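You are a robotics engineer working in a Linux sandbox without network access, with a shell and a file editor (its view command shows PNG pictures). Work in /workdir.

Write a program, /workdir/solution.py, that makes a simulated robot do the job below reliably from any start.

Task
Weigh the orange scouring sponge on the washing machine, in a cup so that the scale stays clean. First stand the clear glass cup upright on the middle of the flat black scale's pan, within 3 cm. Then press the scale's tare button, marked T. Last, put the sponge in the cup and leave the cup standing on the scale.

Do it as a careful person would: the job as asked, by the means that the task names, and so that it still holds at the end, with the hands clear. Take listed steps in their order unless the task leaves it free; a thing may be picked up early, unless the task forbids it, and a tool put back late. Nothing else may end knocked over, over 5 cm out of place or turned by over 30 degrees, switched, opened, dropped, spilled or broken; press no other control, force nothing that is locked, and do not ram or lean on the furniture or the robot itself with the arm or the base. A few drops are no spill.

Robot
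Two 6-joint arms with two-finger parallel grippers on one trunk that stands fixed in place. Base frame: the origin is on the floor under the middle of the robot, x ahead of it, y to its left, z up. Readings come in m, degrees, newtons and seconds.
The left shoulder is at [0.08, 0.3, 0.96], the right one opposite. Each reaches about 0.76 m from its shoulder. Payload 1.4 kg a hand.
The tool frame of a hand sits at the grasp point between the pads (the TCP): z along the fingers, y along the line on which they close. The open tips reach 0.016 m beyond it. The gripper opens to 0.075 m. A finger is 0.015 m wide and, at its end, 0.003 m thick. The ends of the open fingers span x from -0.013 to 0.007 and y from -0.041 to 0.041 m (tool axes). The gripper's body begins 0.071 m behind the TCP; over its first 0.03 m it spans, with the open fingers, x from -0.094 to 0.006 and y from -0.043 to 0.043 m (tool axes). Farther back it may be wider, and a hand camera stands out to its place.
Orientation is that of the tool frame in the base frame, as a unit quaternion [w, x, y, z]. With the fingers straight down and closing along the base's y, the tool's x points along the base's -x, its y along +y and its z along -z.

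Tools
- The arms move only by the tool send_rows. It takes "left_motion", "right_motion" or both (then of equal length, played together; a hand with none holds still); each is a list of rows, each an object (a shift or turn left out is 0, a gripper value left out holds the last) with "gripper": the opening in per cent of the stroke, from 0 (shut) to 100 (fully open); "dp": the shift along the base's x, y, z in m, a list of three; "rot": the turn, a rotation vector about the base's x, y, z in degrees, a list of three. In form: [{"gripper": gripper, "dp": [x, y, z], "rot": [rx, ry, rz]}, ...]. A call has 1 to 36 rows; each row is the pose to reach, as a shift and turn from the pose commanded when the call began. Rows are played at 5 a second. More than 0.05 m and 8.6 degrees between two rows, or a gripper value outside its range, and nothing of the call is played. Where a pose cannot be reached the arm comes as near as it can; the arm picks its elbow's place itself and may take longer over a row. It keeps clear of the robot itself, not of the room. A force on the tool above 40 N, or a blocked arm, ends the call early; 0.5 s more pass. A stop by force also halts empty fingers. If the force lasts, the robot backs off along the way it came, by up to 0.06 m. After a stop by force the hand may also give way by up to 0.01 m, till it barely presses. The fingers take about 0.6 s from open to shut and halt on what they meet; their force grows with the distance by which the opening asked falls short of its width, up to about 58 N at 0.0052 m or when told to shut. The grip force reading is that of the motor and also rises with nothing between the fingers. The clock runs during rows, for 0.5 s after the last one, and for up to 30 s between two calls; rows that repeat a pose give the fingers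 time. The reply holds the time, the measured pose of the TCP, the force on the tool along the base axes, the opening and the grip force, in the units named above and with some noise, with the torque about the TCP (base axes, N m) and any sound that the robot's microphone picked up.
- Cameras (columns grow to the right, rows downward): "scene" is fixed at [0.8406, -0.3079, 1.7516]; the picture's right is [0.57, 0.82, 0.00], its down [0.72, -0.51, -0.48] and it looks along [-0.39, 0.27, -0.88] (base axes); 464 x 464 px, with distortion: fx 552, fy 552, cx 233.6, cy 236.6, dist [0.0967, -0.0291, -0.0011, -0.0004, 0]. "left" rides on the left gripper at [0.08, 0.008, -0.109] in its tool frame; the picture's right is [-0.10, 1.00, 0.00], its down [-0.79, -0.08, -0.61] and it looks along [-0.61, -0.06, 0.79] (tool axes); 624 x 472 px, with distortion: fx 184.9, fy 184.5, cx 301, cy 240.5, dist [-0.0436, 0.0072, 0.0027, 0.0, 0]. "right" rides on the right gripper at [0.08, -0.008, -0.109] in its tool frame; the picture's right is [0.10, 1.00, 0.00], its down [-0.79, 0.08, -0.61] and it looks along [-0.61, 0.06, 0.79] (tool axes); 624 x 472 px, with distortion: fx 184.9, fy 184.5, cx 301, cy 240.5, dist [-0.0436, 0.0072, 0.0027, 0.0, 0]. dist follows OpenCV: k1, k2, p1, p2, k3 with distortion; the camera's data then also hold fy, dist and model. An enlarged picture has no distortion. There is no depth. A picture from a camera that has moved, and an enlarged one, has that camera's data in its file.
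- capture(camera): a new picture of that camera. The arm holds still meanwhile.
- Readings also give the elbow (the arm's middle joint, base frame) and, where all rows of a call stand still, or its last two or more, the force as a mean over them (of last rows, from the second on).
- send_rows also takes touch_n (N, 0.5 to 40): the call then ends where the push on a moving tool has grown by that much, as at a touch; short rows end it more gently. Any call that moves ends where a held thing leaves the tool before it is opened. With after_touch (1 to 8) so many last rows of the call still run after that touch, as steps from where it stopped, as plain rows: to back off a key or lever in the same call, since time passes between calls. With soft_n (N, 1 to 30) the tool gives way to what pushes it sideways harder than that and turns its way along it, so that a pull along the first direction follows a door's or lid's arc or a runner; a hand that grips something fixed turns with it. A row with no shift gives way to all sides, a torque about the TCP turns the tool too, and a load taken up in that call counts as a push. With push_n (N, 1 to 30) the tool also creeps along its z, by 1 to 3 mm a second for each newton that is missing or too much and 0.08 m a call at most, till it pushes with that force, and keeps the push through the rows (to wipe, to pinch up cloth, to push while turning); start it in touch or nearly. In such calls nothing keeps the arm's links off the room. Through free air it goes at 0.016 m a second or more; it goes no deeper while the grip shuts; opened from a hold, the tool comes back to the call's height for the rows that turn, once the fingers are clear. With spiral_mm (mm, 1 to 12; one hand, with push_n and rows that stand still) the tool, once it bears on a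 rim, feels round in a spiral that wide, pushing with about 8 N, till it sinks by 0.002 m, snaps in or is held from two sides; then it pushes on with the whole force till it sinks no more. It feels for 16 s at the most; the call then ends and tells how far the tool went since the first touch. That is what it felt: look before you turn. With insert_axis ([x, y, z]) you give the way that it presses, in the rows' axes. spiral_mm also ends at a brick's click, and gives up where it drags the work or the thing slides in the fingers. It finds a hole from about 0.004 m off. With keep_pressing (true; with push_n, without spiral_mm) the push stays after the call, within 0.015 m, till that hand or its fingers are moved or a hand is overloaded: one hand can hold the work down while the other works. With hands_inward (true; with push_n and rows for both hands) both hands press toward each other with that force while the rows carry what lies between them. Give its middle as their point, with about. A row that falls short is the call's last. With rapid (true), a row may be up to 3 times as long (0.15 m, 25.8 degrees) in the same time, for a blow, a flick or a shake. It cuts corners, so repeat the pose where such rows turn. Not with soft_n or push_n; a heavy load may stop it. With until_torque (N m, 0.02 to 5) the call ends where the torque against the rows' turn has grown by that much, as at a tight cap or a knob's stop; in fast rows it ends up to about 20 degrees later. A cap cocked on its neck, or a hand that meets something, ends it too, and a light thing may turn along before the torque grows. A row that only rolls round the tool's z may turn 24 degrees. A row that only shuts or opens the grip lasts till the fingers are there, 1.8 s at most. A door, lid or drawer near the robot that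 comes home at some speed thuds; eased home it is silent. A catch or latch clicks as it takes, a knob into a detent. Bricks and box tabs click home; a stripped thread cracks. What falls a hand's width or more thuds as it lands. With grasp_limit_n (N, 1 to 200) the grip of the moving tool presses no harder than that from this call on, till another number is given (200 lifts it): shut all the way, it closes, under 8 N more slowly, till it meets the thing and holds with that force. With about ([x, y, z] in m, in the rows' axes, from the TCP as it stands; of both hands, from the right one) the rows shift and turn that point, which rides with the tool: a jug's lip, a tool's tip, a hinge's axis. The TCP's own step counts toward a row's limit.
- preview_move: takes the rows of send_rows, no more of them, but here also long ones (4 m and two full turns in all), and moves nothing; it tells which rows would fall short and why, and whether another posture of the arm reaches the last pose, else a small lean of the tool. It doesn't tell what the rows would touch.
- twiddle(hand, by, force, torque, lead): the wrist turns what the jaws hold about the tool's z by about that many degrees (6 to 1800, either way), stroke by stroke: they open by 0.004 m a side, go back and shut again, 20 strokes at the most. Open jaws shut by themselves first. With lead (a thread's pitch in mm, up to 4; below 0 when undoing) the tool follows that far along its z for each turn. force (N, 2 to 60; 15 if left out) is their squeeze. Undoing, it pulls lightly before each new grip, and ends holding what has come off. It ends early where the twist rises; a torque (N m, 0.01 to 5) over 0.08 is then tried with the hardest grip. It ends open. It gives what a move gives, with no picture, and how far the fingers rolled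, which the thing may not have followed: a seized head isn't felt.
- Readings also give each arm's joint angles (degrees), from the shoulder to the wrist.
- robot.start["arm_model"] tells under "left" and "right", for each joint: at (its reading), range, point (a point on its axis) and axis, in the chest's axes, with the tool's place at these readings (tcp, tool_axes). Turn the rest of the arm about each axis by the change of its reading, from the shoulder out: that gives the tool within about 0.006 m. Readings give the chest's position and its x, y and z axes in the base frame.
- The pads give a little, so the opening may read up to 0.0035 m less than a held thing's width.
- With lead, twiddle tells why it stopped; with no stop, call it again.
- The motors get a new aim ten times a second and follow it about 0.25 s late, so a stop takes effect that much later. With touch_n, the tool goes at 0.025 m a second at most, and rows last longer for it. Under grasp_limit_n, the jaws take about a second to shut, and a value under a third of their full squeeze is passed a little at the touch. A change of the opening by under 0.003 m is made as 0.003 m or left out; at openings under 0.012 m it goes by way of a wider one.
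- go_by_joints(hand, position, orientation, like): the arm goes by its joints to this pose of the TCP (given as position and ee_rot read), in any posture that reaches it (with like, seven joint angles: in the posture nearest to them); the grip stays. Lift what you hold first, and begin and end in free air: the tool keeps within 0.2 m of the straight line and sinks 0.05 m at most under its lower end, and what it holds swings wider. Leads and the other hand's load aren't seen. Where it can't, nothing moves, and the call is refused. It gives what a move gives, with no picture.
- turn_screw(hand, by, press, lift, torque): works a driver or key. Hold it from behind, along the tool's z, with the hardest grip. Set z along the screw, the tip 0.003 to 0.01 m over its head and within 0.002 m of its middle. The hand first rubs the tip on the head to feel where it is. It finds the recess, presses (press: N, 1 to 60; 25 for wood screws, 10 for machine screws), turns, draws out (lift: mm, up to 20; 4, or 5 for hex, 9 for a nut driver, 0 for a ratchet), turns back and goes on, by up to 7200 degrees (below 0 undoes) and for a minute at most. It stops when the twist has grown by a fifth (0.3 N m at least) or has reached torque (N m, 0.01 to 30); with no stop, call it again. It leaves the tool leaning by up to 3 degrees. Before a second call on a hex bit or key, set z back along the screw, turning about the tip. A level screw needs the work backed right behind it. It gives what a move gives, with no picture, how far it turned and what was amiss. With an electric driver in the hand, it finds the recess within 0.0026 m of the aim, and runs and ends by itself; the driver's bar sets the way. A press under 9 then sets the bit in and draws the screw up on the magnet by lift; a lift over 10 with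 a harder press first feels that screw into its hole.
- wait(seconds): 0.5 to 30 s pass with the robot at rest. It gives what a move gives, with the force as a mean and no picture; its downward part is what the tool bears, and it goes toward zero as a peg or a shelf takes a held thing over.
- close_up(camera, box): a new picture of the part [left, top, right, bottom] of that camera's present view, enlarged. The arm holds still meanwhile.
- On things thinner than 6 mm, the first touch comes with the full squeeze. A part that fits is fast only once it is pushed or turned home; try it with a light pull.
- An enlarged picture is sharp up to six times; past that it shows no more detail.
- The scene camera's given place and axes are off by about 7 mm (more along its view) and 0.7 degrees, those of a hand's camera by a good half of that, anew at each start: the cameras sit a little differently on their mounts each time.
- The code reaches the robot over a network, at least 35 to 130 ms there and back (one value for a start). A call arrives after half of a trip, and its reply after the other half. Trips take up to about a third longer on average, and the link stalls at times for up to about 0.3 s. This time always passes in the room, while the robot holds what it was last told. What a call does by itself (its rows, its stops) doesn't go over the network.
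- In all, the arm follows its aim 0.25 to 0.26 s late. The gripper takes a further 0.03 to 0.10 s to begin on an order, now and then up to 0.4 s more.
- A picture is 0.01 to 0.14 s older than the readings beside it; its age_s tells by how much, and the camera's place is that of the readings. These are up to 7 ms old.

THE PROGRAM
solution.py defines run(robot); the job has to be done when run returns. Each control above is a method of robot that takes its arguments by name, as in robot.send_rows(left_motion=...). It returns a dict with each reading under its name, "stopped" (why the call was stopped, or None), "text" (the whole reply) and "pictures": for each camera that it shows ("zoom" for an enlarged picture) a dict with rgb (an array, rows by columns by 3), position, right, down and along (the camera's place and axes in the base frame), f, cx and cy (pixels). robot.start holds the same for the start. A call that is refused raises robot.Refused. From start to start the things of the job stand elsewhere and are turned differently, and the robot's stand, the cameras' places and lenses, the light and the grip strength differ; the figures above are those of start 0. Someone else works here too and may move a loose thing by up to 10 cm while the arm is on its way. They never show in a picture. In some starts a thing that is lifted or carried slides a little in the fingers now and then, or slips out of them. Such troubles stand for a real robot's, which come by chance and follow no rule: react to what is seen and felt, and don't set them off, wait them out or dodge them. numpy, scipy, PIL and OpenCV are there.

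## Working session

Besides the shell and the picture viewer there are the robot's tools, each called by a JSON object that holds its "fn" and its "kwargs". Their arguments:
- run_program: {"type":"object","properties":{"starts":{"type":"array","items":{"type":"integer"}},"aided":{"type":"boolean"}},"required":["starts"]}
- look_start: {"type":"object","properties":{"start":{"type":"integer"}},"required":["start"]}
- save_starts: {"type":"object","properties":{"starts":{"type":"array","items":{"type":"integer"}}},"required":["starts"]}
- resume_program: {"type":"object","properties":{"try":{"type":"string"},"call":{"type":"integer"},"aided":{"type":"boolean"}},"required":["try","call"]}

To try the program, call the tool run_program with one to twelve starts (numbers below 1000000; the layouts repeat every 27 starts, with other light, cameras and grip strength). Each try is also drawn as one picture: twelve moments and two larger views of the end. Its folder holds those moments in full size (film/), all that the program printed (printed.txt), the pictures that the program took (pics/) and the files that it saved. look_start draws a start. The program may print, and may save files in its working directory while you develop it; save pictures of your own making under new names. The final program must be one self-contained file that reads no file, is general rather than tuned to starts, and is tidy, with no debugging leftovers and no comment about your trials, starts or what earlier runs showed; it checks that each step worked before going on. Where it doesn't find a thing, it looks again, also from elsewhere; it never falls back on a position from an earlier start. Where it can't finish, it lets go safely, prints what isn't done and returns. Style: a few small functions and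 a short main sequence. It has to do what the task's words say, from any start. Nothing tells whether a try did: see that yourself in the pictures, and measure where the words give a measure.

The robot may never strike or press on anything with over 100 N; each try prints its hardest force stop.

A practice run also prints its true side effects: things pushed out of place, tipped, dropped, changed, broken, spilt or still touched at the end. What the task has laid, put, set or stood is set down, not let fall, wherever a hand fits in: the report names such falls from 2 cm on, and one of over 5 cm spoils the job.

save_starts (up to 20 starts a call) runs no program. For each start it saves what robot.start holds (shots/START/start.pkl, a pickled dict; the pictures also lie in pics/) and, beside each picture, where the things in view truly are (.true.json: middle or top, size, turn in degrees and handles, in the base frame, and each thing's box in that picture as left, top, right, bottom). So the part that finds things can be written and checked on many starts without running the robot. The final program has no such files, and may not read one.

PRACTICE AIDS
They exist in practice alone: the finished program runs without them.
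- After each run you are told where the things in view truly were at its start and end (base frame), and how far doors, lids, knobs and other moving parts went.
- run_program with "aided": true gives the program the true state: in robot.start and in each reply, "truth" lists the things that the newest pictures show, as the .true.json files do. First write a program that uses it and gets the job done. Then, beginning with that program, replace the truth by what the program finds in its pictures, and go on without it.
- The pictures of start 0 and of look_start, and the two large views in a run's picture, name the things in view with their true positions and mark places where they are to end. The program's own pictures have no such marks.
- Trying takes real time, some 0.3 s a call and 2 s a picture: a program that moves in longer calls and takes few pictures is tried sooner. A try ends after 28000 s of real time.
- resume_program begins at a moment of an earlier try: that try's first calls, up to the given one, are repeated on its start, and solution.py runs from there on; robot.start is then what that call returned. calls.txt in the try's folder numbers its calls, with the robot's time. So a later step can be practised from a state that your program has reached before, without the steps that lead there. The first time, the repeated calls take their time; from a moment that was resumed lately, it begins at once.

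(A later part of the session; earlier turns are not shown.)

{"fn": "run_program", "kwargs": {"starts": [8,13,23,7], "aided": true}}

```text
start 8: the program ran to its end; ended at 59 s after 64 calls; force stops 0; side effects: none; picture: runs/007_start8/film.png
truly, at the start (base frame, m): tumbler middle [0.532, 0.481, 0.896], turned 93.0 degrees; kitchen scale pan top [0.528, 0.32, 0.868], turned -90.0 degrees; kitchen scale tare button middle [0.424, 0.265, 0.869], slid to -0.0 (shut 0.0, open 0.002); scouring sponge middle [0.534, 0.173, 0.884]; washing machine programme dial middle [0.349, 0.305, 0.768], turned to 0.0 degrees (shut 0.0, open 300.0); kitchen scale middle [0.51, 0.32, 0.859], turned -90.0 degrees; detergent drawer middle [0.407, 0.503, 0.767], slid to -0.0 (shut 0.0, open 0.13); soap basket middle [0.535, 0.172, 0.88], turned -78.0 degrees; washing machine start button middle [0.353, 0.055, 0.776], slid to -0.0 (shut 0.0, open 0.004); hand soap bottle middle [0.58, 0.072, 0.922], turned -90.0 degrees; hand soap pump middle [0.58, 0.054, 1.025], slid to -0.0 (shut 0.0, open 0.013); washing powder box middle [0.667, 0.078, 0.956], turned -90.0 degrees; washing machine door middle [0.346, 0.304, 0.455], turned to -0.0 degrees (shut 0.0, open 92.0)
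truly, at the end (base frame, m): tumbler middle [0.545, 0.487, 0.896], turned 111.0 degrees; kitchen scale pan top [0.528, 0.32, 0.868], turned -90.0 degrees; kitchen scale tare button middle [0.424, 0.265, 0.869], slid to -0.0 (shut 0.0, open 0.002); scouring sponge middle [0.546, 0.487, 0.902]; tumbler top [0.545, 0.487, 0.862], turned 111.0 degrees; kitchen scale middle [0.51, 0.32, 0.859], turned -90.0 degrees; detergent drawer middle [0.407, 0.503, 0.767], slid to -0.0 (shut 0.0, open 0.13); soap basket middle [0.541, 0.172, 0.88], turned -78.0 degrees; washing machine programme dial middle [0.349, 0.305, 0.768], turned to 0.0 degrees (shut 0.0, open 300.0); washing machine start button middle [0.353, 0.055, 0.776], slid to -0.0 (shut 0.0, open 0.004); hand soap bottle middle [0.58, 0.072, 0.922], turned -90.0 degrees; hand soap pump middle [0.58, 0.054, 1.025], slid to -0.0 (shut 0.0, open 0.013); rag box middle [0.815, 0.165, 0.951], turned -90.0 degrees; washing powder box middle [0.667, 0.078, 0.956], turned -90.0 degrees
truly, parts that move: kitchen scale tare button slides from 0 (shut) to 2 (open) mm: -0 at the start, -0 to -0 on the way, -0 at the end; washing machine programme dial turns from 0 (shut) to 300 (open) degrees: 0 at the start, 0 to 0 on the way, 0 at the end; detergent drawer slides from 0 (shut) to 130 (open) mm: -0 at the start, -0 to -0 on the way, -0 at the end; washing machine start button slides from 0 (shut) to 4 (open) mm: -0 at the start, -0 to -0 on the way, -0 at the end; hand soap pump slides from 0 (shut) to 13 (open) mm: -0 at the start, -0 to -0 on the way, -0 at the end; washing machine door turns from 0 (shut) to 92 (open) degrees: -0 at the start, -0 to -0 on the way, -0 at the end
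mount [-3.7953  2.0711 -3.6416] 0.6111111111111112
locate [-2.3313  3.0049 -7.6548] [0.8221 1.5511 0.4736] 159.0 162 True
locate [ 0.0693 -0.1238 -0.1254] [ 0.0664  0.002  -0.0219] 160.0 162 True
locate [-0.8633 -0.5398  1.2598] [-0.2027 -0.0756 -0.0447] 85.0 162 True
locate [-0.1948  1.1368  0.2983] [-0.023  -0.0235  0.1174] 81.0 162 True
above p [0.5369 0.1739 0.9356] w 0.0751 g 0.0 F [ 2.2 -1.3  1.7] | cup [0.532, 0.481, 0.896] 0 | sp [0.534, 0.173, 0.884] 0.914 | bk [0.535, 0.172, 0.88] -78.0
down p [0.541  0.1741 0.9309] w 0.0751 g 0.1 F [ 3.2 -3.   5.8] | cup [0.532, 0.481, 0.896] 0 | sp [0.538, 0.173, 0.884] 0.914 | bk [0.539, 0.172, 0.88] -78.0
w50 p [0.5425 0.1755 0.9296] w 0.0502 g 1.5 F [ 2.5 -1.6  4.1] | cup [0.532, 0.481, 0.896] 0 | sp [0.539, 0.179, 0.883] 0.913 | bk [0.541, 0.17, 0.88] -78.0
lift p [0.5323 0.1739 1.0358] w 0.0502 g 1.7 F [-6.2  2.  -3.7] | cup [0.532, 0.481, 0.896] 0 | sp [0.526, 0.177, 0.986] 1.018 | bk [0.541, 0.172, 0.88] -78.0
over p [0.5335 0.4806 1.0302] w 0.0502 g 1.2 F [-6.8 -3.9 -3.3] | cup [0.532, 0.481, 0.896] 0 | sp [0.529, 0.485, 0.98] 1.012 | bk [0.541, 0.172, 0.88] -78.0
off [-0.0045  0.0044 -0.0502]
over2 p [0.537  0.4813 1.0285] w 0.0502 g 1.4 F [1.5 0.8 0.4] | cup [0.532, 0.481, 0.896] 0 | sp [0.532, 0.486, 0.978] 1.01 | bk [0.541, 0.172, 0.88] -78.0
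in0 p [0.5436 0.4831 1.0045] w 0.0502 g 1.3 F [6.3 0.6 3.6] | cup [0.532, 0.481, 0.896] 0 | sp [0.536, 0.484, 0.961] 0.994 | bk [0.541, 0.172, 0.88] -78.0
in1 p [0.5401 0.4835 0.9619] w 0.0502 g 2.0 F [7.3 2.5 4.4] | cup [0.53, 0.484, 0.896] 0 | sp [0.53, 0.484, 0.92] 0.952 | bk [0.541, 0.172, 0.88] -78.0
open p [0.5385 0.4839 0.9646] w 0.0751 g 0.0 F [2.9 0.9 2.7] | cup [0.546, 0.487, 0.896] 0 | sp [0.545, 0.487, 0.922] 0.954 | bk [0.541, 0.172, 0.88] -78.0
up p [0.5297 0.4791 1.0056] w 0.0751 g 0.1 F [-6.  -2.3 -2.6] | cup [0.545, 0.487, 0.896] 0 | sp [0.545, 0.487, 0.923] 0.955 | bk [0.541, 0.172, 0.88] -78.0
poke p [0.5459 0.4886 0.9421] w 0.0092 g 0.0 F [2.9 1.4 3.4] | cup [0.545, 0.487, 0.896] 0 | sp [0.547, 0.488, 0.899] 0.933 | bk [0.541, 0.172, 0.88] -78.0
end p [0.5413 0.4872 1.0137] w 0.0092 g 0.1 F [-7.1 -2.7 -3.6] | cup [0.545, 0.487, 0.896] 0 | sp [0.546, 0.487, 0.902] 0.936 | bk [0.541, 0.172, 0.88] -78.0

start 13: the program ran to its end; ended at 55 s after 63 calls; force stops 0; side effects: none; picture: runs/007_start13/film.png
truly, at the start (base frame, m): tumbler middle [0.499, 0.45, 0.896], turned -105.0 degrees; kitchen scale pan top [0.528, 0.27, 0.868], turned -90.0 degrees; kitchen scale tare button middle [0.424, 0.215, 0.869], slid to -0.0 (shut 0.0, open 0.002); scouring sponge middle [0.534, 0.123, 0.884]; kitchen scale middle [0.51, 0.27, 0.859], turned -90.0 degrees; washing machine programme dial middle [0.349, 0.255, 0.768], turned to 0.0 degrees (shut 0.0, open 300.0); detergent drawer middle [0.407, 0.453, 0.767], slid to -0.0 (shut 0.0, open 0.13); soap basket middle [0.535, 0.122, 0.88], turned -78.0 degrees; washing machine start button middle [0.353, 0.005, 0.776], slid to -0.0 (shut 0.0, open 0.004); hand soap bottle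 middle [0.58, 0.022, 0.922], turned -90.0 degrees; hand soap pump middle [0.58, 0.004, 1.025], slid to -0.0 (shut 0.0, open 0.013); washing powder box middle [0.667, 0.028, 0.956], turned -90.0 degrees; washing machine door middle [0.346, 0.254, 0.455], turned to -0.0 degrees (shut 0.0, open 92.0)
truly, at the end (base frame, m): tumbler middle [0.499, 0.45, 0.896], turned -105.0 degrees; kitchen scale pan top [0.528, 0.27, 0.868], turned -90.0 degrees; kitchen scale tare button middle [0.424, 0.215, 0.869], slid to -0.0 (shut 0.0, open 0.002); scouring sponge middle [0.534, 0.117, 0.884]; kitchen scale middle [0.51, 0.27, 0.859], turned -90.0 degrees; detergent drawer middle [0.407, 0.453, 0.767], slid to -0.0 (shut 0.0, open 0.13); washing machine start button middle [0.353, 0.005, 0.776], slid to -0.0 (shut 0.0, open 0.004); washing machine programme dial middle [0.349, 0.255, 0.768], turned to 0.0 degrees (shut 0.0, open 300.0); soap basket middle [0.537, 0.116, 0.88], turned -79.0 degrees; hand soap bottle middle [0.58, 0.022, 0.922], turned -90.0 degrees; hand soap pump middle [0.58, 0.004, 1.025], slid to -0.0 (shut 0.0, open 0.013); washing powder box middle [0.667, 0.028, 0.956], turned -90.0 degrees
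truly, parts that move: kitchen scale tare button slides from 0 (shut) to 2 (open) mm: -0 at the start, -0 to -0 on the way, -0 at the end; washing machine programme dial turns from 0 (shut) to 300 (open) degrees: 0 at the start, 0 to 0 on the way, 0 at the end; detergent drawer slides from 0 (shut) to 130 (open) mm: -0 at the start, -0 to -0 on the way, -0 at the end; washing machine start button slides from 0 (shut) to 4 (open) mm: -0 at the start, -0 to -0 on the way, -0 at the end; hand soap pump slides from 0 (shut) to 13 (open) mm: -0 at the start, -0 to -0 on the way, -0 at the end; washing machine door turns from 0 (shut) to 92 (open) degrees: -0 at the start, -0 to -0 on the way, -0 at the end
1.7151 -0.5238  0.7944] 49.0 162 False
above p [0.5313 0.1235 0.9347] w 0.075 g 0.0 F [-1.6  0.1  1.2] | cup [0.499, 0.45, 0.896] 0 | sp [0.534, 0.123, 0.884] 0.914 | bk [0.535, 0.122, 0.88] -78.0
down p [0.5371 0.1224 0.9198] w 0.075 g 0.0 F [-0.1  0.8  2.8] | cup [0.499, 0.45, 0.896] 0 | sp [0.536, 0.123, 0.883] 0.914 | bk [0.535, 0.122, 0.88] -78.0
w50 p [0.5378 0.122  0.92  ] w 0.0502 g 1.2 F [-0.7 -0.2  2.4] | cup [0.499, 0.45, 0.896] 0 | sp [0.537, 0.116, 0.883] 0.915 | bk [0.537, 0.116, 0.88] -79.0
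lift p [0.5276 0.1255 1.0209] w 0.05 g 0.1 F [-0.5 -0.2 -2.2] | cup [0.499, 0.45, 0.896] 0 | sp [0.534, 0.117, 0.884] 0.914 | bk [0.537, 0.116, 0.88] -79.0
over p [0.4998 0.4497 1.0341] w 0.05 g 0.0 F [ 1.  -0.2  1.8] | cup [0.499, 0.45, 0.896] 0 | sp [0.534, 0.117, 0.884] 0.914 | bk [0.537, 0.116, 0.88] -79.0
off [ 0.0342 -0.3327 -0.1501]
!! IK {'slack': -0.076, 'flex': 81.47, 'swing': -26.871, 'roll': -27.101}
  stopped: stopped in row 6 (left hand): the arm was blocked (forearm on something outside); the commanded pose is now the measured one
over2 p [0.4638 0.4672 1.0542] w 0.05 g 0.1 F [ 0.3 -0.8  1.2] | cup [0.499, 0.45, 0.896] 0 | sp [0.534, 0.117, 0.884] 0.914 | bk [0.537, 0.116, 0.88] -79.0
!! IK {'slack': -0.009, 'flex': 70.099, 'swing': -26.871, 'roll': -27.101}
  stopped: stopped in row 8 (left hand): the arm was blocked (forearm on something outside); the commanded pose is now the measured one
in0 p [0.4552 0.4641 1.0546] w 0.05 g 0.1 F [0.5 0.6 1.3] | cup [0.499, 0.45, 0.896] 0 | sp [0.534, 0.117, 0.884] 0.914 | bk [0.537, 0.116, 0.88] -79.0
  stopped: stopped in row 9 (left hand): the arm was blocked (forearm on something outside); the commanded pose is now the measured one
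in1 p [0.4527 0.4615 1.0534] w 0.05 g 0.0 F [ 1.3 -1.6  0.1] | cup [0.499, 0.45, 0.896] 0 | sp [0.534, 0.117, 0.884] 0.914 | bk [0.537, 0.116, 0.88] -79.0
open p [0.4542 0.462  1.0545] w 0.0749 g 0.1 F [-1.2 -2.6  0.5] | cup [0.499, 0.45, 0.896] 0 | sp [0.534, 0.117, 0.884] 0.914 | bk [0.537, 0.116, 0.88] -79.0
up p [0.4544 0.462  1.1034] w 0.0749 g 0.0 F [-3.9 -4.5 -3.6] | cup [0.499, 0.45, 0.896] 0 | sp [0.534, 0.117, 0.884] 0.914 | bk [0.537, 0.116, 0.88] -79.0
poke p [0.4906 0.448  0.9441] w 0.0097 g 0.0 F [0.  0.1 1.8] | cup [0.499, 0.45, 0.896] 0 | sp [0.534, 0.117, 0.884] 0.914 | bk [0.537, 0.116, 0.88] -79.0
end p [0.4896 0.4478 1.0102] w 0.0097 g 0.0 F [-0.6  0.2 -2.6] | cup [0.499, 0.45, 0.896] 0 | sp [0.534, 0.117, 0.884] 0.914 | bk [0.537, 0.116, 0.88] -79.0

start 23: the program ran to its end; ended at 60 s after 63 calls; force stops 0; side effects: none; picture: runs/007_start23/film.png
truly, at the start (base frame, m): tumbler middle [0.505, 0.481, 0.896], turned -126.0 degrees; kitchen scale pan top [0.528, 0.27, 0.868], turned -90.0 degrees; kitchen scale tare button middle [0.424, 0.215, 0.869], slid to -0.0 (shut 0.0, open 0.002); scouring sponge middle [0.534, 0.123, 0.884]; tumbler top [0.505, 0.481, 0.862], turned -126.0 degrees; washing machine programme dial middle [0.349, 0.255, 0.768], turned to 0.0 degrees (shut 0.0, open 300.0); kitchen scale middle [0.51, 0.27, 0.859], turned -90.0 degrees; detergent drawer middle [0.407, 0.453, 0.767], slid to -0.0 (shut 0.0, open 0.13); soap basket middle [0.535, 0.122, 0.88], turned -78.0 degrees; washing machine start button middle [0.353, 0.005, 0.776], slid to -0.0 (shut 0.0, open 0.004); hand soap bottle middle [0.58, 0.022, 0.922], turned -90.0 degrees; hand soap pump middle [0.58, 0.004, 1.025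], slid to -0.0 (shut 0.0, open 0.013); washing powder box middle [0.667, 0.028, 0.956], turned -90.0 degrees; washing machine door middle [0.346, 0.254, 0.455], turned to -0.0 degrees (shut 0.0, open 92.0)
truly, at the end (base frame, m): tumbler middle [0.507, 0.455, 0.896], turned -145.0 degrees; kitchen scale pan top [0.528, 0.27, 0.868], turned -90.0 degrees; kitchen scale tare button middle [0.424, 0.215, 0.869], slid to -0.0 (shut 0.0, open 0.002); scouring sponge middle [0.507, 0.455, 0.929]; tumbler top [0.507, 0.455, 0.862], turned -145.0 degrees; kitchen scale middle [0.51, 0.27, 0.859], turned -90.0 degrees; detergent drawer middle [0.407, 0.453, 0.767], slid to -0.0 (shut 0.0, open 0.13); washing machine start button middle [0.353, 0.005, 0.776], slid to -0.0 (shut 0.0, open 0.004); washing machine programme dial middle [0.349, 0.255, 0.768], turned to 0.0 degrees (shut 0.0, open 300.0); soap basket middle [0.535, 0.122, 0.88], turned -78.0 degrees; hand soap bottle middle [0.58, 0.022, 0.922], turned -90.0 degrees; hand soap pump middle [0.58, 0.004, 1.025], slid to -0.0 (shut 0.0, open 0.013); washing powder box middle [0.667, 0.028, 0.956], turned -90.0 degrees
truly, parts that move: kitchen scale tare button slides from 0 (shut) to 2 (open) mm: -0 at the start, -0 to -0 on the way, -0 at the end; washing machine programme dial turns from 0 (shut) to 300 (open) degrees: 0 at the start, 0 to 0 on the way, 0 at the end; detergent drawer slides from 0 (shut) to 130 (open) mm: -0 at the start, -0 to -0 on the way, -0 at the end; washing machine start button slides from 0 (shut) to 4 (open) mm: -0 at the start, -0 to -0 on the way, -0 at the end; hand soap pump slides from 0 (shut) to 13 (open) mm: -0 at the start, -0 to -0 on the way, -0 at the end; washing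 machine door turns from 0 (shut) to 92 (open) degrees: -0 at the start, -0 to -0 on the way, -0 at the end
82 -1.1235] [-1.5412  0.5737 -0.5227] 61.0 162 False
locate [4.3149 3.2077 0.0574] [-1.6019  0.226  -0.1376] 60.0 162 False
above p [0.5363 0.1239 0.9355] w 0.0751 g 0.0 F [ 0.  -0.2  0.1] | cup [0.505, 0.481, 0.896] 0 | sp [0.534, 0.123, 0.884] 0.914 | bk [0.535, 0.122, 0.88] -78.0
down p [0.5352 0.1235 0.9204] w 0.0751 g 0.0 F [0.3 0.4 1.9] | cup [0.505, 0.481, 0.896] 0 | sp [0.534, 0.123, 0.884] 0.914 | bk [0.535, 0.122, 0.88] -78.0
w50 p [0.537  0.1231 0.9212] w 0.0505 g 2.4 F [ 0.7 -1.1  2.2] | cup [0.505, 0.481, 0.896] 0 | sp [0.534, 0.123, 0.884] 0.914 | bk [0.535, 0.122, 0.88] -78.0
lift p [0.5318 0.1253 1.0373] w 0.0505 g 2.4 F [-5.1  3.3 -4.3] | cup [0.505, 0.481, 0.896] 0 | sp [0.529, 0.125, 0.999] 1.03 | bk [0.535, 0.122, 0.88] -78.0
over p [0.5057 0.4784 1.0304] w 0.0505 g 2.4 F [-5.5 -2.8 -3. ] | cup [0.505, 0.481, 0.896] 0 | sp [0.499, 0.47, 0.989] 1.022 | bk [0.535, 0.122, 0.88] -78.0
off [-0.0067 -0.0084 -0.0414]
over2 p [0.5102 0.4781 1.0289] w 0.0502 g 1.0 F [-5.2 -3.9  0. ] | cup [0.505, 0.481, 0.896] 0 | sp [0.503, 0.469, 0.989] 1.021 | bk [0.535, 0.122, 0.88] -78.0
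  stopped: stopped in row 3 (left hand): the held thing left the tool; the commanded pose is now the measured one
in0 p [0.5151 0.4767 1.0215] w 0.0505 g 1.8 F [0.2 0.2 0. ] | cup [0.505, 0.481, 0.896] 0 | sp [0.509, 0.468, 0.98] 1.012 | bk [0.535, 0.122, 0.88] -78.0
in1 p [0.5266 0.4821 0.9875] w 0.0502 g 0.7 F [ 1.9 -1.4  6.9] | cup [0.507, 0.476, 0.899] 6 | sp [0.517, 0.468, 0.957] 0.991 | bk [0.535, 0.122, 0.88] -78.0
open p [0.5278 0.4718 0.9852] w 0.0745 g 0.0 F [ 1.5 -4.9  5. ] | cup [0.516, 0.457, 0.896] 0 | sp [0.515, 0.457, 0.955] 0.998 | bk [0.535, 0.122, 0.88] -78.0
up p [0.5074 0.4663 0.9992] w 0.0748 g 0.0 F [-4.9 -5.2 -4.6] | cup [0.516, 0.457, 0.896] 0 | sp [0.518, 0.455, 0.956] 1.003 | bk [0.535, 0.122, 0.88] -78.0
  stopped: stopped in row 1 (left hand): the held thing left the tool; the commanded pose is now the measured one
  stopped: stopped in row 1 (left hand): the held thing left the tool; the commanded pose is now the measured one
poke p [0.5178 0.464  0.9537] w 0.0104 g 3.7 F [1.8 1.4 4.6] | cup [0.52, 0.46, 0.896] 0 | sp [0.521, 0.461, 0.917] 0.958 | bk [0.535, 0.122, 0.88] -78.0
  stopped: stopped in row 8 (left hand): the held thing left the tool; the commanded pose is now the measured one
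end p [0.5089 0.4603 1.0015] w 0.0096 g 0.1 F [ 0.5 -0.6 -0.6] | cup [0.507, 0.455, 0.896] 0 | sp [0.507, 0.455, 0.929] 0.969 | bk [0.535, 0.122, 0.88] -78.0

start 7: the program ran to its end; ended at 59 s after 64 calls; force stops 0; side effects: none; picture: runs/007_start7/film.png
truly, at the start (base frame, m): tumbler middle [0.522, 0.509, 0.896], turned -66.0 degrees; kitchen scale pan top [0.528, 0.32, 0.868], turned -90.0 degrees; kitchen scale tare button middle [0.424, 0.265, 0.869], slid to -0.0 (shut 0.0, open 0.002); scouring sponge middle [0.534, 0.173, 0.884]; tumbler top [0.522, 0.509, 0.862], turned -66.0 degrees; washing machine programme dial middle [0.349, 0.305, 0.768], turned to 0.0 degrees (shut 0.0, open 300.0); kitchen scale middle [0.51, 0.32, 0.859], turned -90.0 degrees; detergent drawer middle [0.407, 0.503, 0.767], slid to -0.0 (shut 0.0, open 0.13); soap basket middle [0.535, 0.172, 0.88], turned -78.0 degrees; washing machine start button middle [0.353, 0.055, 0.776], slid to -0.0 (shut 0.0, open 0.004); hand soap bottle middle [0.58, 0.072, 0.922], turned -90.0 degrees; hand soap pump middle [0.58, 0.054, 1.025], slid to -0.0 (shut 0.0, open 0.013); washing powder box middle [0.667, 0.078, 0.956], turned -90.0 degrees; washing machine door middle [0.346, 0.304, 0.455], turned to -0.0 degrees (shut 0.0, open 92.0)
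truly, at the end (base frame, m): tumbler middle [0.517, 0.453, 0.896], turned -73.0 degrees; kitchen scale pan top [0.528, 0.32, 0.868], turned -90.0 degrees; kitchen scale tare button middle [0.424, 0.265, 0.869], slid to -0.0 (shut 0.0, open 0.002); scouring sponge middle [0.518, 0.454, 0.907]; tumbler top [0.517, 0.453, 0.862], turned -73.0 degrees; kitchen scale middle [0.51, 0.32, 0.859], turned -90.0 degrees; detergent drawer middle [0.407, 0.503, 0.767], slid to -0.0 (shut 0.0, open 0.13); soap basket middle [0.535, 0.172, 0.88], turned -78.0 degrees; washing machine programme dial middle [0.349, 0.305, 0.768], turned to 0.0 degrees (shut 0.0, open 300.0); washing machine start button middle [0.353, 0.055, 0.776], slid to -0.0 (shut 0.0, open 0.004); hand soap bottle middle [0.58, 0.072, 0.922], turned -90.0 degrees; hand soap pump middle [0.58, 0.054, 1.025], slid to -0.0 (shut 0.0, open 0.013); washing powder box middle [0.667, 0.078, 0.956], turned -90.0 degrees
truly, parts that move: kitchen scale tare button slides from 0 (shut) to 2 (open) mm: -0 at the start, -0 to -0 on the way, -0 at the end; washing machine programme dial turns from 0 (shut) to 300 (open) degrees: 0 at the start, 0 to 0 on the way, 0 at the end; detergent drawer slides from 0 (shut) to 130 (open) mm: -0 at the start, -0 to -0 on the way, -0 at the end; washing machine start button slides from 0 (shut) to 4 (open) mm: -0 at the start, -0 to -0 on the way, -0 at the end; hand soap pump slides from 0 (shut) to 13 (open) mm: -0 at the start, -0 to -0 on the way, -0 at the end; washing machine door turns from 0 (shut) to 92 (open) degrees: -0 at the start, -0 to -0 on the way, -0 at the end
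mount [-1.4563 -2.4315  3.4724] 0.5111111111111111
locate [12.6288  1.8671 -6.5107] [ 0.7354 -0.0668  0.6064] 158.0 162 True
locate [ 0.0526 -0.0105  0.1366] [-0.0006  0.0325 -0.0081] 157.0 162 True
locate [-1.7362 -0.574   3.5885] [-0.6376 -0.5364 -0.1071] 84.0 162 True
locate [0.5779 1.3021 1.5044] [-0.047  -0.0591  0.2763] 81.0 162 True
above p [0.5371 0.1737 0.9411] w 0.075 g 0.0 F [ 2.7 -0.9  0.7] | cup [0.522, 0.509, 0.896] 0 | sp [0.534, 0.173, 0.884] 0.914 | bk [0.535, 0.172, 0.88] -78.0
down p [0.5371 0.1733 0.9192] w 0.075 g 0.1 F [ 2.4 -1.9 -0.1] | cup [0.522, 0.509, 0.896] 0 | sp [0.534, 0.173, 0.884] 0.914 | bk [0.535, 0.172, 0.88] -78.0
w50 p [0.5389 0.1728 0.9195] w 0.0503 g 1.4 F [ 4.9 -1.9  1.5] | cup [0.522, 0.509, 0.896] 0 | sp [0.534, 0.173, 0.884] 0.914 | bk [0.535, 0.172, 0.88] -78.0
lift p [0.5346 0.1754 1.0502] w 0.0503 g 0.8 F [-5.   2.1 -3.3] | cup [0.522, 0.509, 0.896] 0 | sp [0.53, 0.174, 1.014] 1.045 | bk [0.535, 0.172, 0.88] -78.0
over p [0.5229 0.5058 1.0312] w 0.0502 g 0.1 F [-4.  -3.4 -2.5] | cup [0.522, 0.509, 0.896] 0 | sp [0.521, 0.499, 0.996] 1.027 | bk [0.535, 0.172, 0.88] -78.0
off [-0.0019 -0.0068 -0.0352]
over2 p [0.5179 0.5088 1.0187] w 0.0499 g 0.0 F [-5.  -7.8 -2.6] | cup [0.522, 0.509, 0.896] 0 | sp [0.516, 0.501, 0.983] 1.014 | bk [0.535, 0.172, 0.88] -78.0
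in0 p [0.5178 0.5112 1.0072] w 0.0496 g 0.1 F [ 3.  -5.3  7. ] | cup [0.522, 0.509, 0.896] 0 | sp [0.517, 0.502, 0.972] 1.004 | bk [0.535, 0.172, 0.88] -78.0
in1 p [0.5194 0.5133 0.9802] w 0.0494 g 0.0 F [ -6.2 -11.6   7.3] | cup [0.512, 0.496, 0.896] 0 | sp [0.512, 0.497, 0.957] 0.995 | bk [0.535, 0.172, 0.88] -78.0
open p [0.5218 0.5026 0.9799] w 0.074 g 0.0 F [ -3.4 -11.8   9.1] | cup [0.513, 0.495, 0.896] 0 | sp [0.51, 0.488, 0.962] 1.003 | bk [0.535, 0.172, 0.88] -78.0
up p [0.5128 0.4971 0.9882] w 0.0742 g 0.0 F [ -4.7 -11.8  -2.4] | cup [0.513, 0.495, 0.896] 0 | sp [0.508, 0.484, 0.965] 1.004 | bk [0.535, 0.172, 0.88] -78.0
poke p [0.516  0.4961 0.961 ] w 0.0104 g 0.0 F [2.5 1.4 5.7] | cup [0.521, 0.46, 0.896] 0 | sp [0.517, 0.455, 0.939] 0.98 | bk [0.535, 0.172, 0.88] -78.0
end p [0.5054 0.4888 1.0231] w 0.0104 g 0.0 F [-6.5 -3.4 -2.1] | cup [0.517, 0.453, 0.896] 0 | sp [0.518, 0.454, 0.907] 0.943 | bk [0.535, 0.172, 0.88] -78.0
```

```bash
cd /workdir && ls dev runs && cat dev/kin.py dev/vis.py
```

```text
dev:
armlib.py
core.py
dbg.py
e1.py
e2.py
e3.py
e4.py
env.py
fing.py
fing2.py
fit0.py
kin.py
m.png
m0.png
m1.png
m2.png
mk.sh
mont.py
show.py
tab.py
tab2.py
util.py
vis.py

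runs:
003_start10
004_start18
004_start2
005_start12
006_start8
007_start13
007_start23
007_start7
007_start8
import numpy as np
from scipy.spatial.transform import Rotation

UP = np.array([0.0, 0.0, 1.0])


def unit(v):
    v = np.asarray(v, float)
    return v / np.linalg.norm(v, axis=-1, keepdims=True)


def turn(axis, degrees):
    return Rotation.from_rotvec(np.radians(degrees) * unit(axis)).as_matrix()


def turn_between(a, b):
    """Rotation vector in degrees that takes the axes a to the axes b."""
    return Rotation.from_matrix(b @ a.T).as_rotvec(degrees=True)


def tool_axes(heading, pitch=0.0, roll=0.0):
    """Fingers down, tipped up toward `heading` by `pitch`, then rolled about themselves."""
    return turn(UP, heading) @ turn([0, -1, 0], pitch) @ np.diag([-1.0, 1.0, -1.0]) @ turn(UP, roll)


class Chain:
    """Closed-form joint solution of one arm, built from its arm model."""

    def __init__(self, model, chest):
        point, axis = np.array(model["point"]) + chest, np.array(model["axis"])
        tcp, axes = np.array(model["tcp"]) + chest, np.array(model["tool_axes"]).T
        a, b = np.linalg.lstsq(np.c_[axis[5], -axis[6]], point[6] - point[5], rcond=None)[0]
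        wrist = point[5] + a * axis[5]
        self.base = np.r_[point[0][:2], point[1][2]]
        self.ahead = np.linalg.norm(point[1] - self.base)
        self.upper = np.linalg.norm(point[3] - point[1])
        self.fore = np.linalg.norm(point[4] - point[3])
        self.link = np.linalg.norm(wrist - point[4])
        self.wrist = axes.T @ (wrist - tcp)

    def solve(self, p, R):
        """p (...,3), R (...,3,3) -> dict of margins and link points."""
        w = p + R @ self.wrist
        out = unit((w - self.base) * [1, 1, 0])
        side = np.cross(UP, out)
        z = R[..., 2]
        swing = np.sum(z * side, -1)
        link = unit(z - swing[..., None] * side)
        knuckle = w - self.link * link
        shoulder = self.base + self.ahead * out
        span = knuckle - shoulder
        d = np.linalg.norm(span, axis=-1)
        r, h = np.sum(span * out, -1), span[..., 2]
        bend = np.arccos(np.clip((self.upper ** 2 + d ** 2 - self.fore ** 2) / (2 * self.upper * d), -1, 1))
        rise = np.arctan2(h, r) + bend
        elbow = shoulder + self.upper * (np.cos(rise)[..., None] * out + np.sin(rise)[..., None] * UP)
        fore = unit(knuckle - elbow)
        flex = np.degrees(np.arctan2(np.sum(np.cross(fore, link) * side, -1), np.sum(fore * link, -1)))
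        pin = np.cross(link, side)
        roll = np.degrees(np.arctan2(-np.sum(pin * R[..., 1], -1), -np.sum(pin * R[..., 0], -1)))
        return dict(slack=self.upper + self.fore - d, d=d, flex=flex, swing=np.degrees(np.arcsin(swing)), roll=roll,
                    lift=90 - np.degrees(rise), elbow=elbow, knuckle=knuckle, wrist=w, shoulder=shoulder)

def project(pic, points):
    d = np.asarray(points) - pic["position"]
    depth = np.maximum(d @ pic["along"], 1e-3)
    x, y = d @ pic["right"] / depth, d @ pic["down"] / depth
    k1, k2, p1, p2, k3 = pic.get("dist", np.zeros(5))
    r2 = np.minimum(x * x + y * y, 9.0)
    g = 1 + r2 * (k1 + r2 * (k2 + r2 * k3))
    u = x * g + 2 * p1 * x * y + p2 * (r2 + 2 * x * x)
    v = y * g + p1 * (r2 + 2 * y * y) + 2 * p2 * x * y
    return np.stack([pic["cx"] + pic["f"] * u, pic["cy"] + pic.get("fy", pic["f"]) * v], -1)


def sample(image, uv):
    """The image's values at these pixels, NaN outside it."""
    return ndimage.map_coordinates(image, [uv[..., 1], uv[..., 0]], order=1, cval=np.nan)


def strokes(corners, step):
    """Cuts a polyline into short directed strokes, (n, 2, 3)."""
    corners, out = np.asarray(corners, float), []
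    for a, b in zip(corners, corners[1:]):
        line = np.linspace(a, b, max(1, round(np.linalg.norm(b - a) / step)) + 1)
        out.append(np.stack([line[:-1], line[1:]], 1))
    return np.concatenate(out)


def step_edge(image):
    """Strength of a step from dark to bright along a stroke's normal."""
    return lambda uv, n: sample(image, uv + n) - sample(image, uv - n)


def fit_edges(pic, strength, least, model, spread, reaches):
    """Moves model(x), a set of strokes, onto the picture's edges; x has zero mean and this spread.

    Returns x and, for each stroke, whether it lies on an edge (NaN outside the picture)."""
    spread = np.asarray(spread, float)
    x = np.zeros(len(spread))
    for reach in reaches:
        lines = model(x)
        ends = project(pic, lines)
        mid, n = project(pic, lines.mean(1)), unit((ends[:, 1] - ends[:, 0])[:, ::-1] * [-1, 1] + 1e-9)
        wide = np.maximum(2.5, reach * pic["f"] / np.linalg.norm(lines.mean(1) - pic["position"], axis=1))
        s = wide[:, None] * np.linspace(-1, 1, 2 * int(min(wide.max(), 60)) * 2 + 1)
        raw = strength(mid[:, None] + s[..., None] * n[:, None], n[:, None])
        g = np.nan_to_num(raw)
        rows, k = np.arange(len(g)), (g * (1 - 0.4 * (s / wide[:, None]) ** 2)).argmax(1)
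        found = g[rows, k] > least
        if found.sum() < len(x):
            return x, np.zeros(len(g))
        w = np.maximum(g - 0.6 * g[rows, k, None], 0) * (abs(s - s[rows, k, None]) < 2.1) + 1e-12
        edge = mid + n * ((w * s).sum(1) / w.sum(1))[:, None]
        soft = np.maximum(0.5, wide / 5)
        miss = lambda x: np.sum((project(pic, model(x).mean(1)) - edge) * n, 1) / soft
        for _ in range(6):
            r = miss(x)
            J = np.stack([miss(x + 1e-3 * e) - r for e in np.diag(spread)], 1) * 1e3
            w = found / (1 + r * r) ** 1.5
            x = x - spread * np.linalg.solve(J.T @ (w[:, None] * J) + np.eye(len(x)), J.T @ (w * r) + x / spread)
    return x, np.where(np.isnan(raw).any(1), np.nan, found & (abs(miss(x)) < 2))


def brightness(pic, blur=0.8):
    return np.log(cv2.GaussianBlur(pic["rgb"].astype(np.float32), (0, 0), blur).mean(2) + 25)


def colour_edge(pic):
    """Strength of any change of colour across a stroke."""
    planes = np.log(cv2.GaussianBlur(pic["rgb"].astype(np.float32), (0, 0), 0.8) + 25).transpose(2, 0, 1)
    return lambda uv, n: np.sqrt(sum(step_edge(plane)(uv, n) ** 2 for plane in planes) / 3)
```

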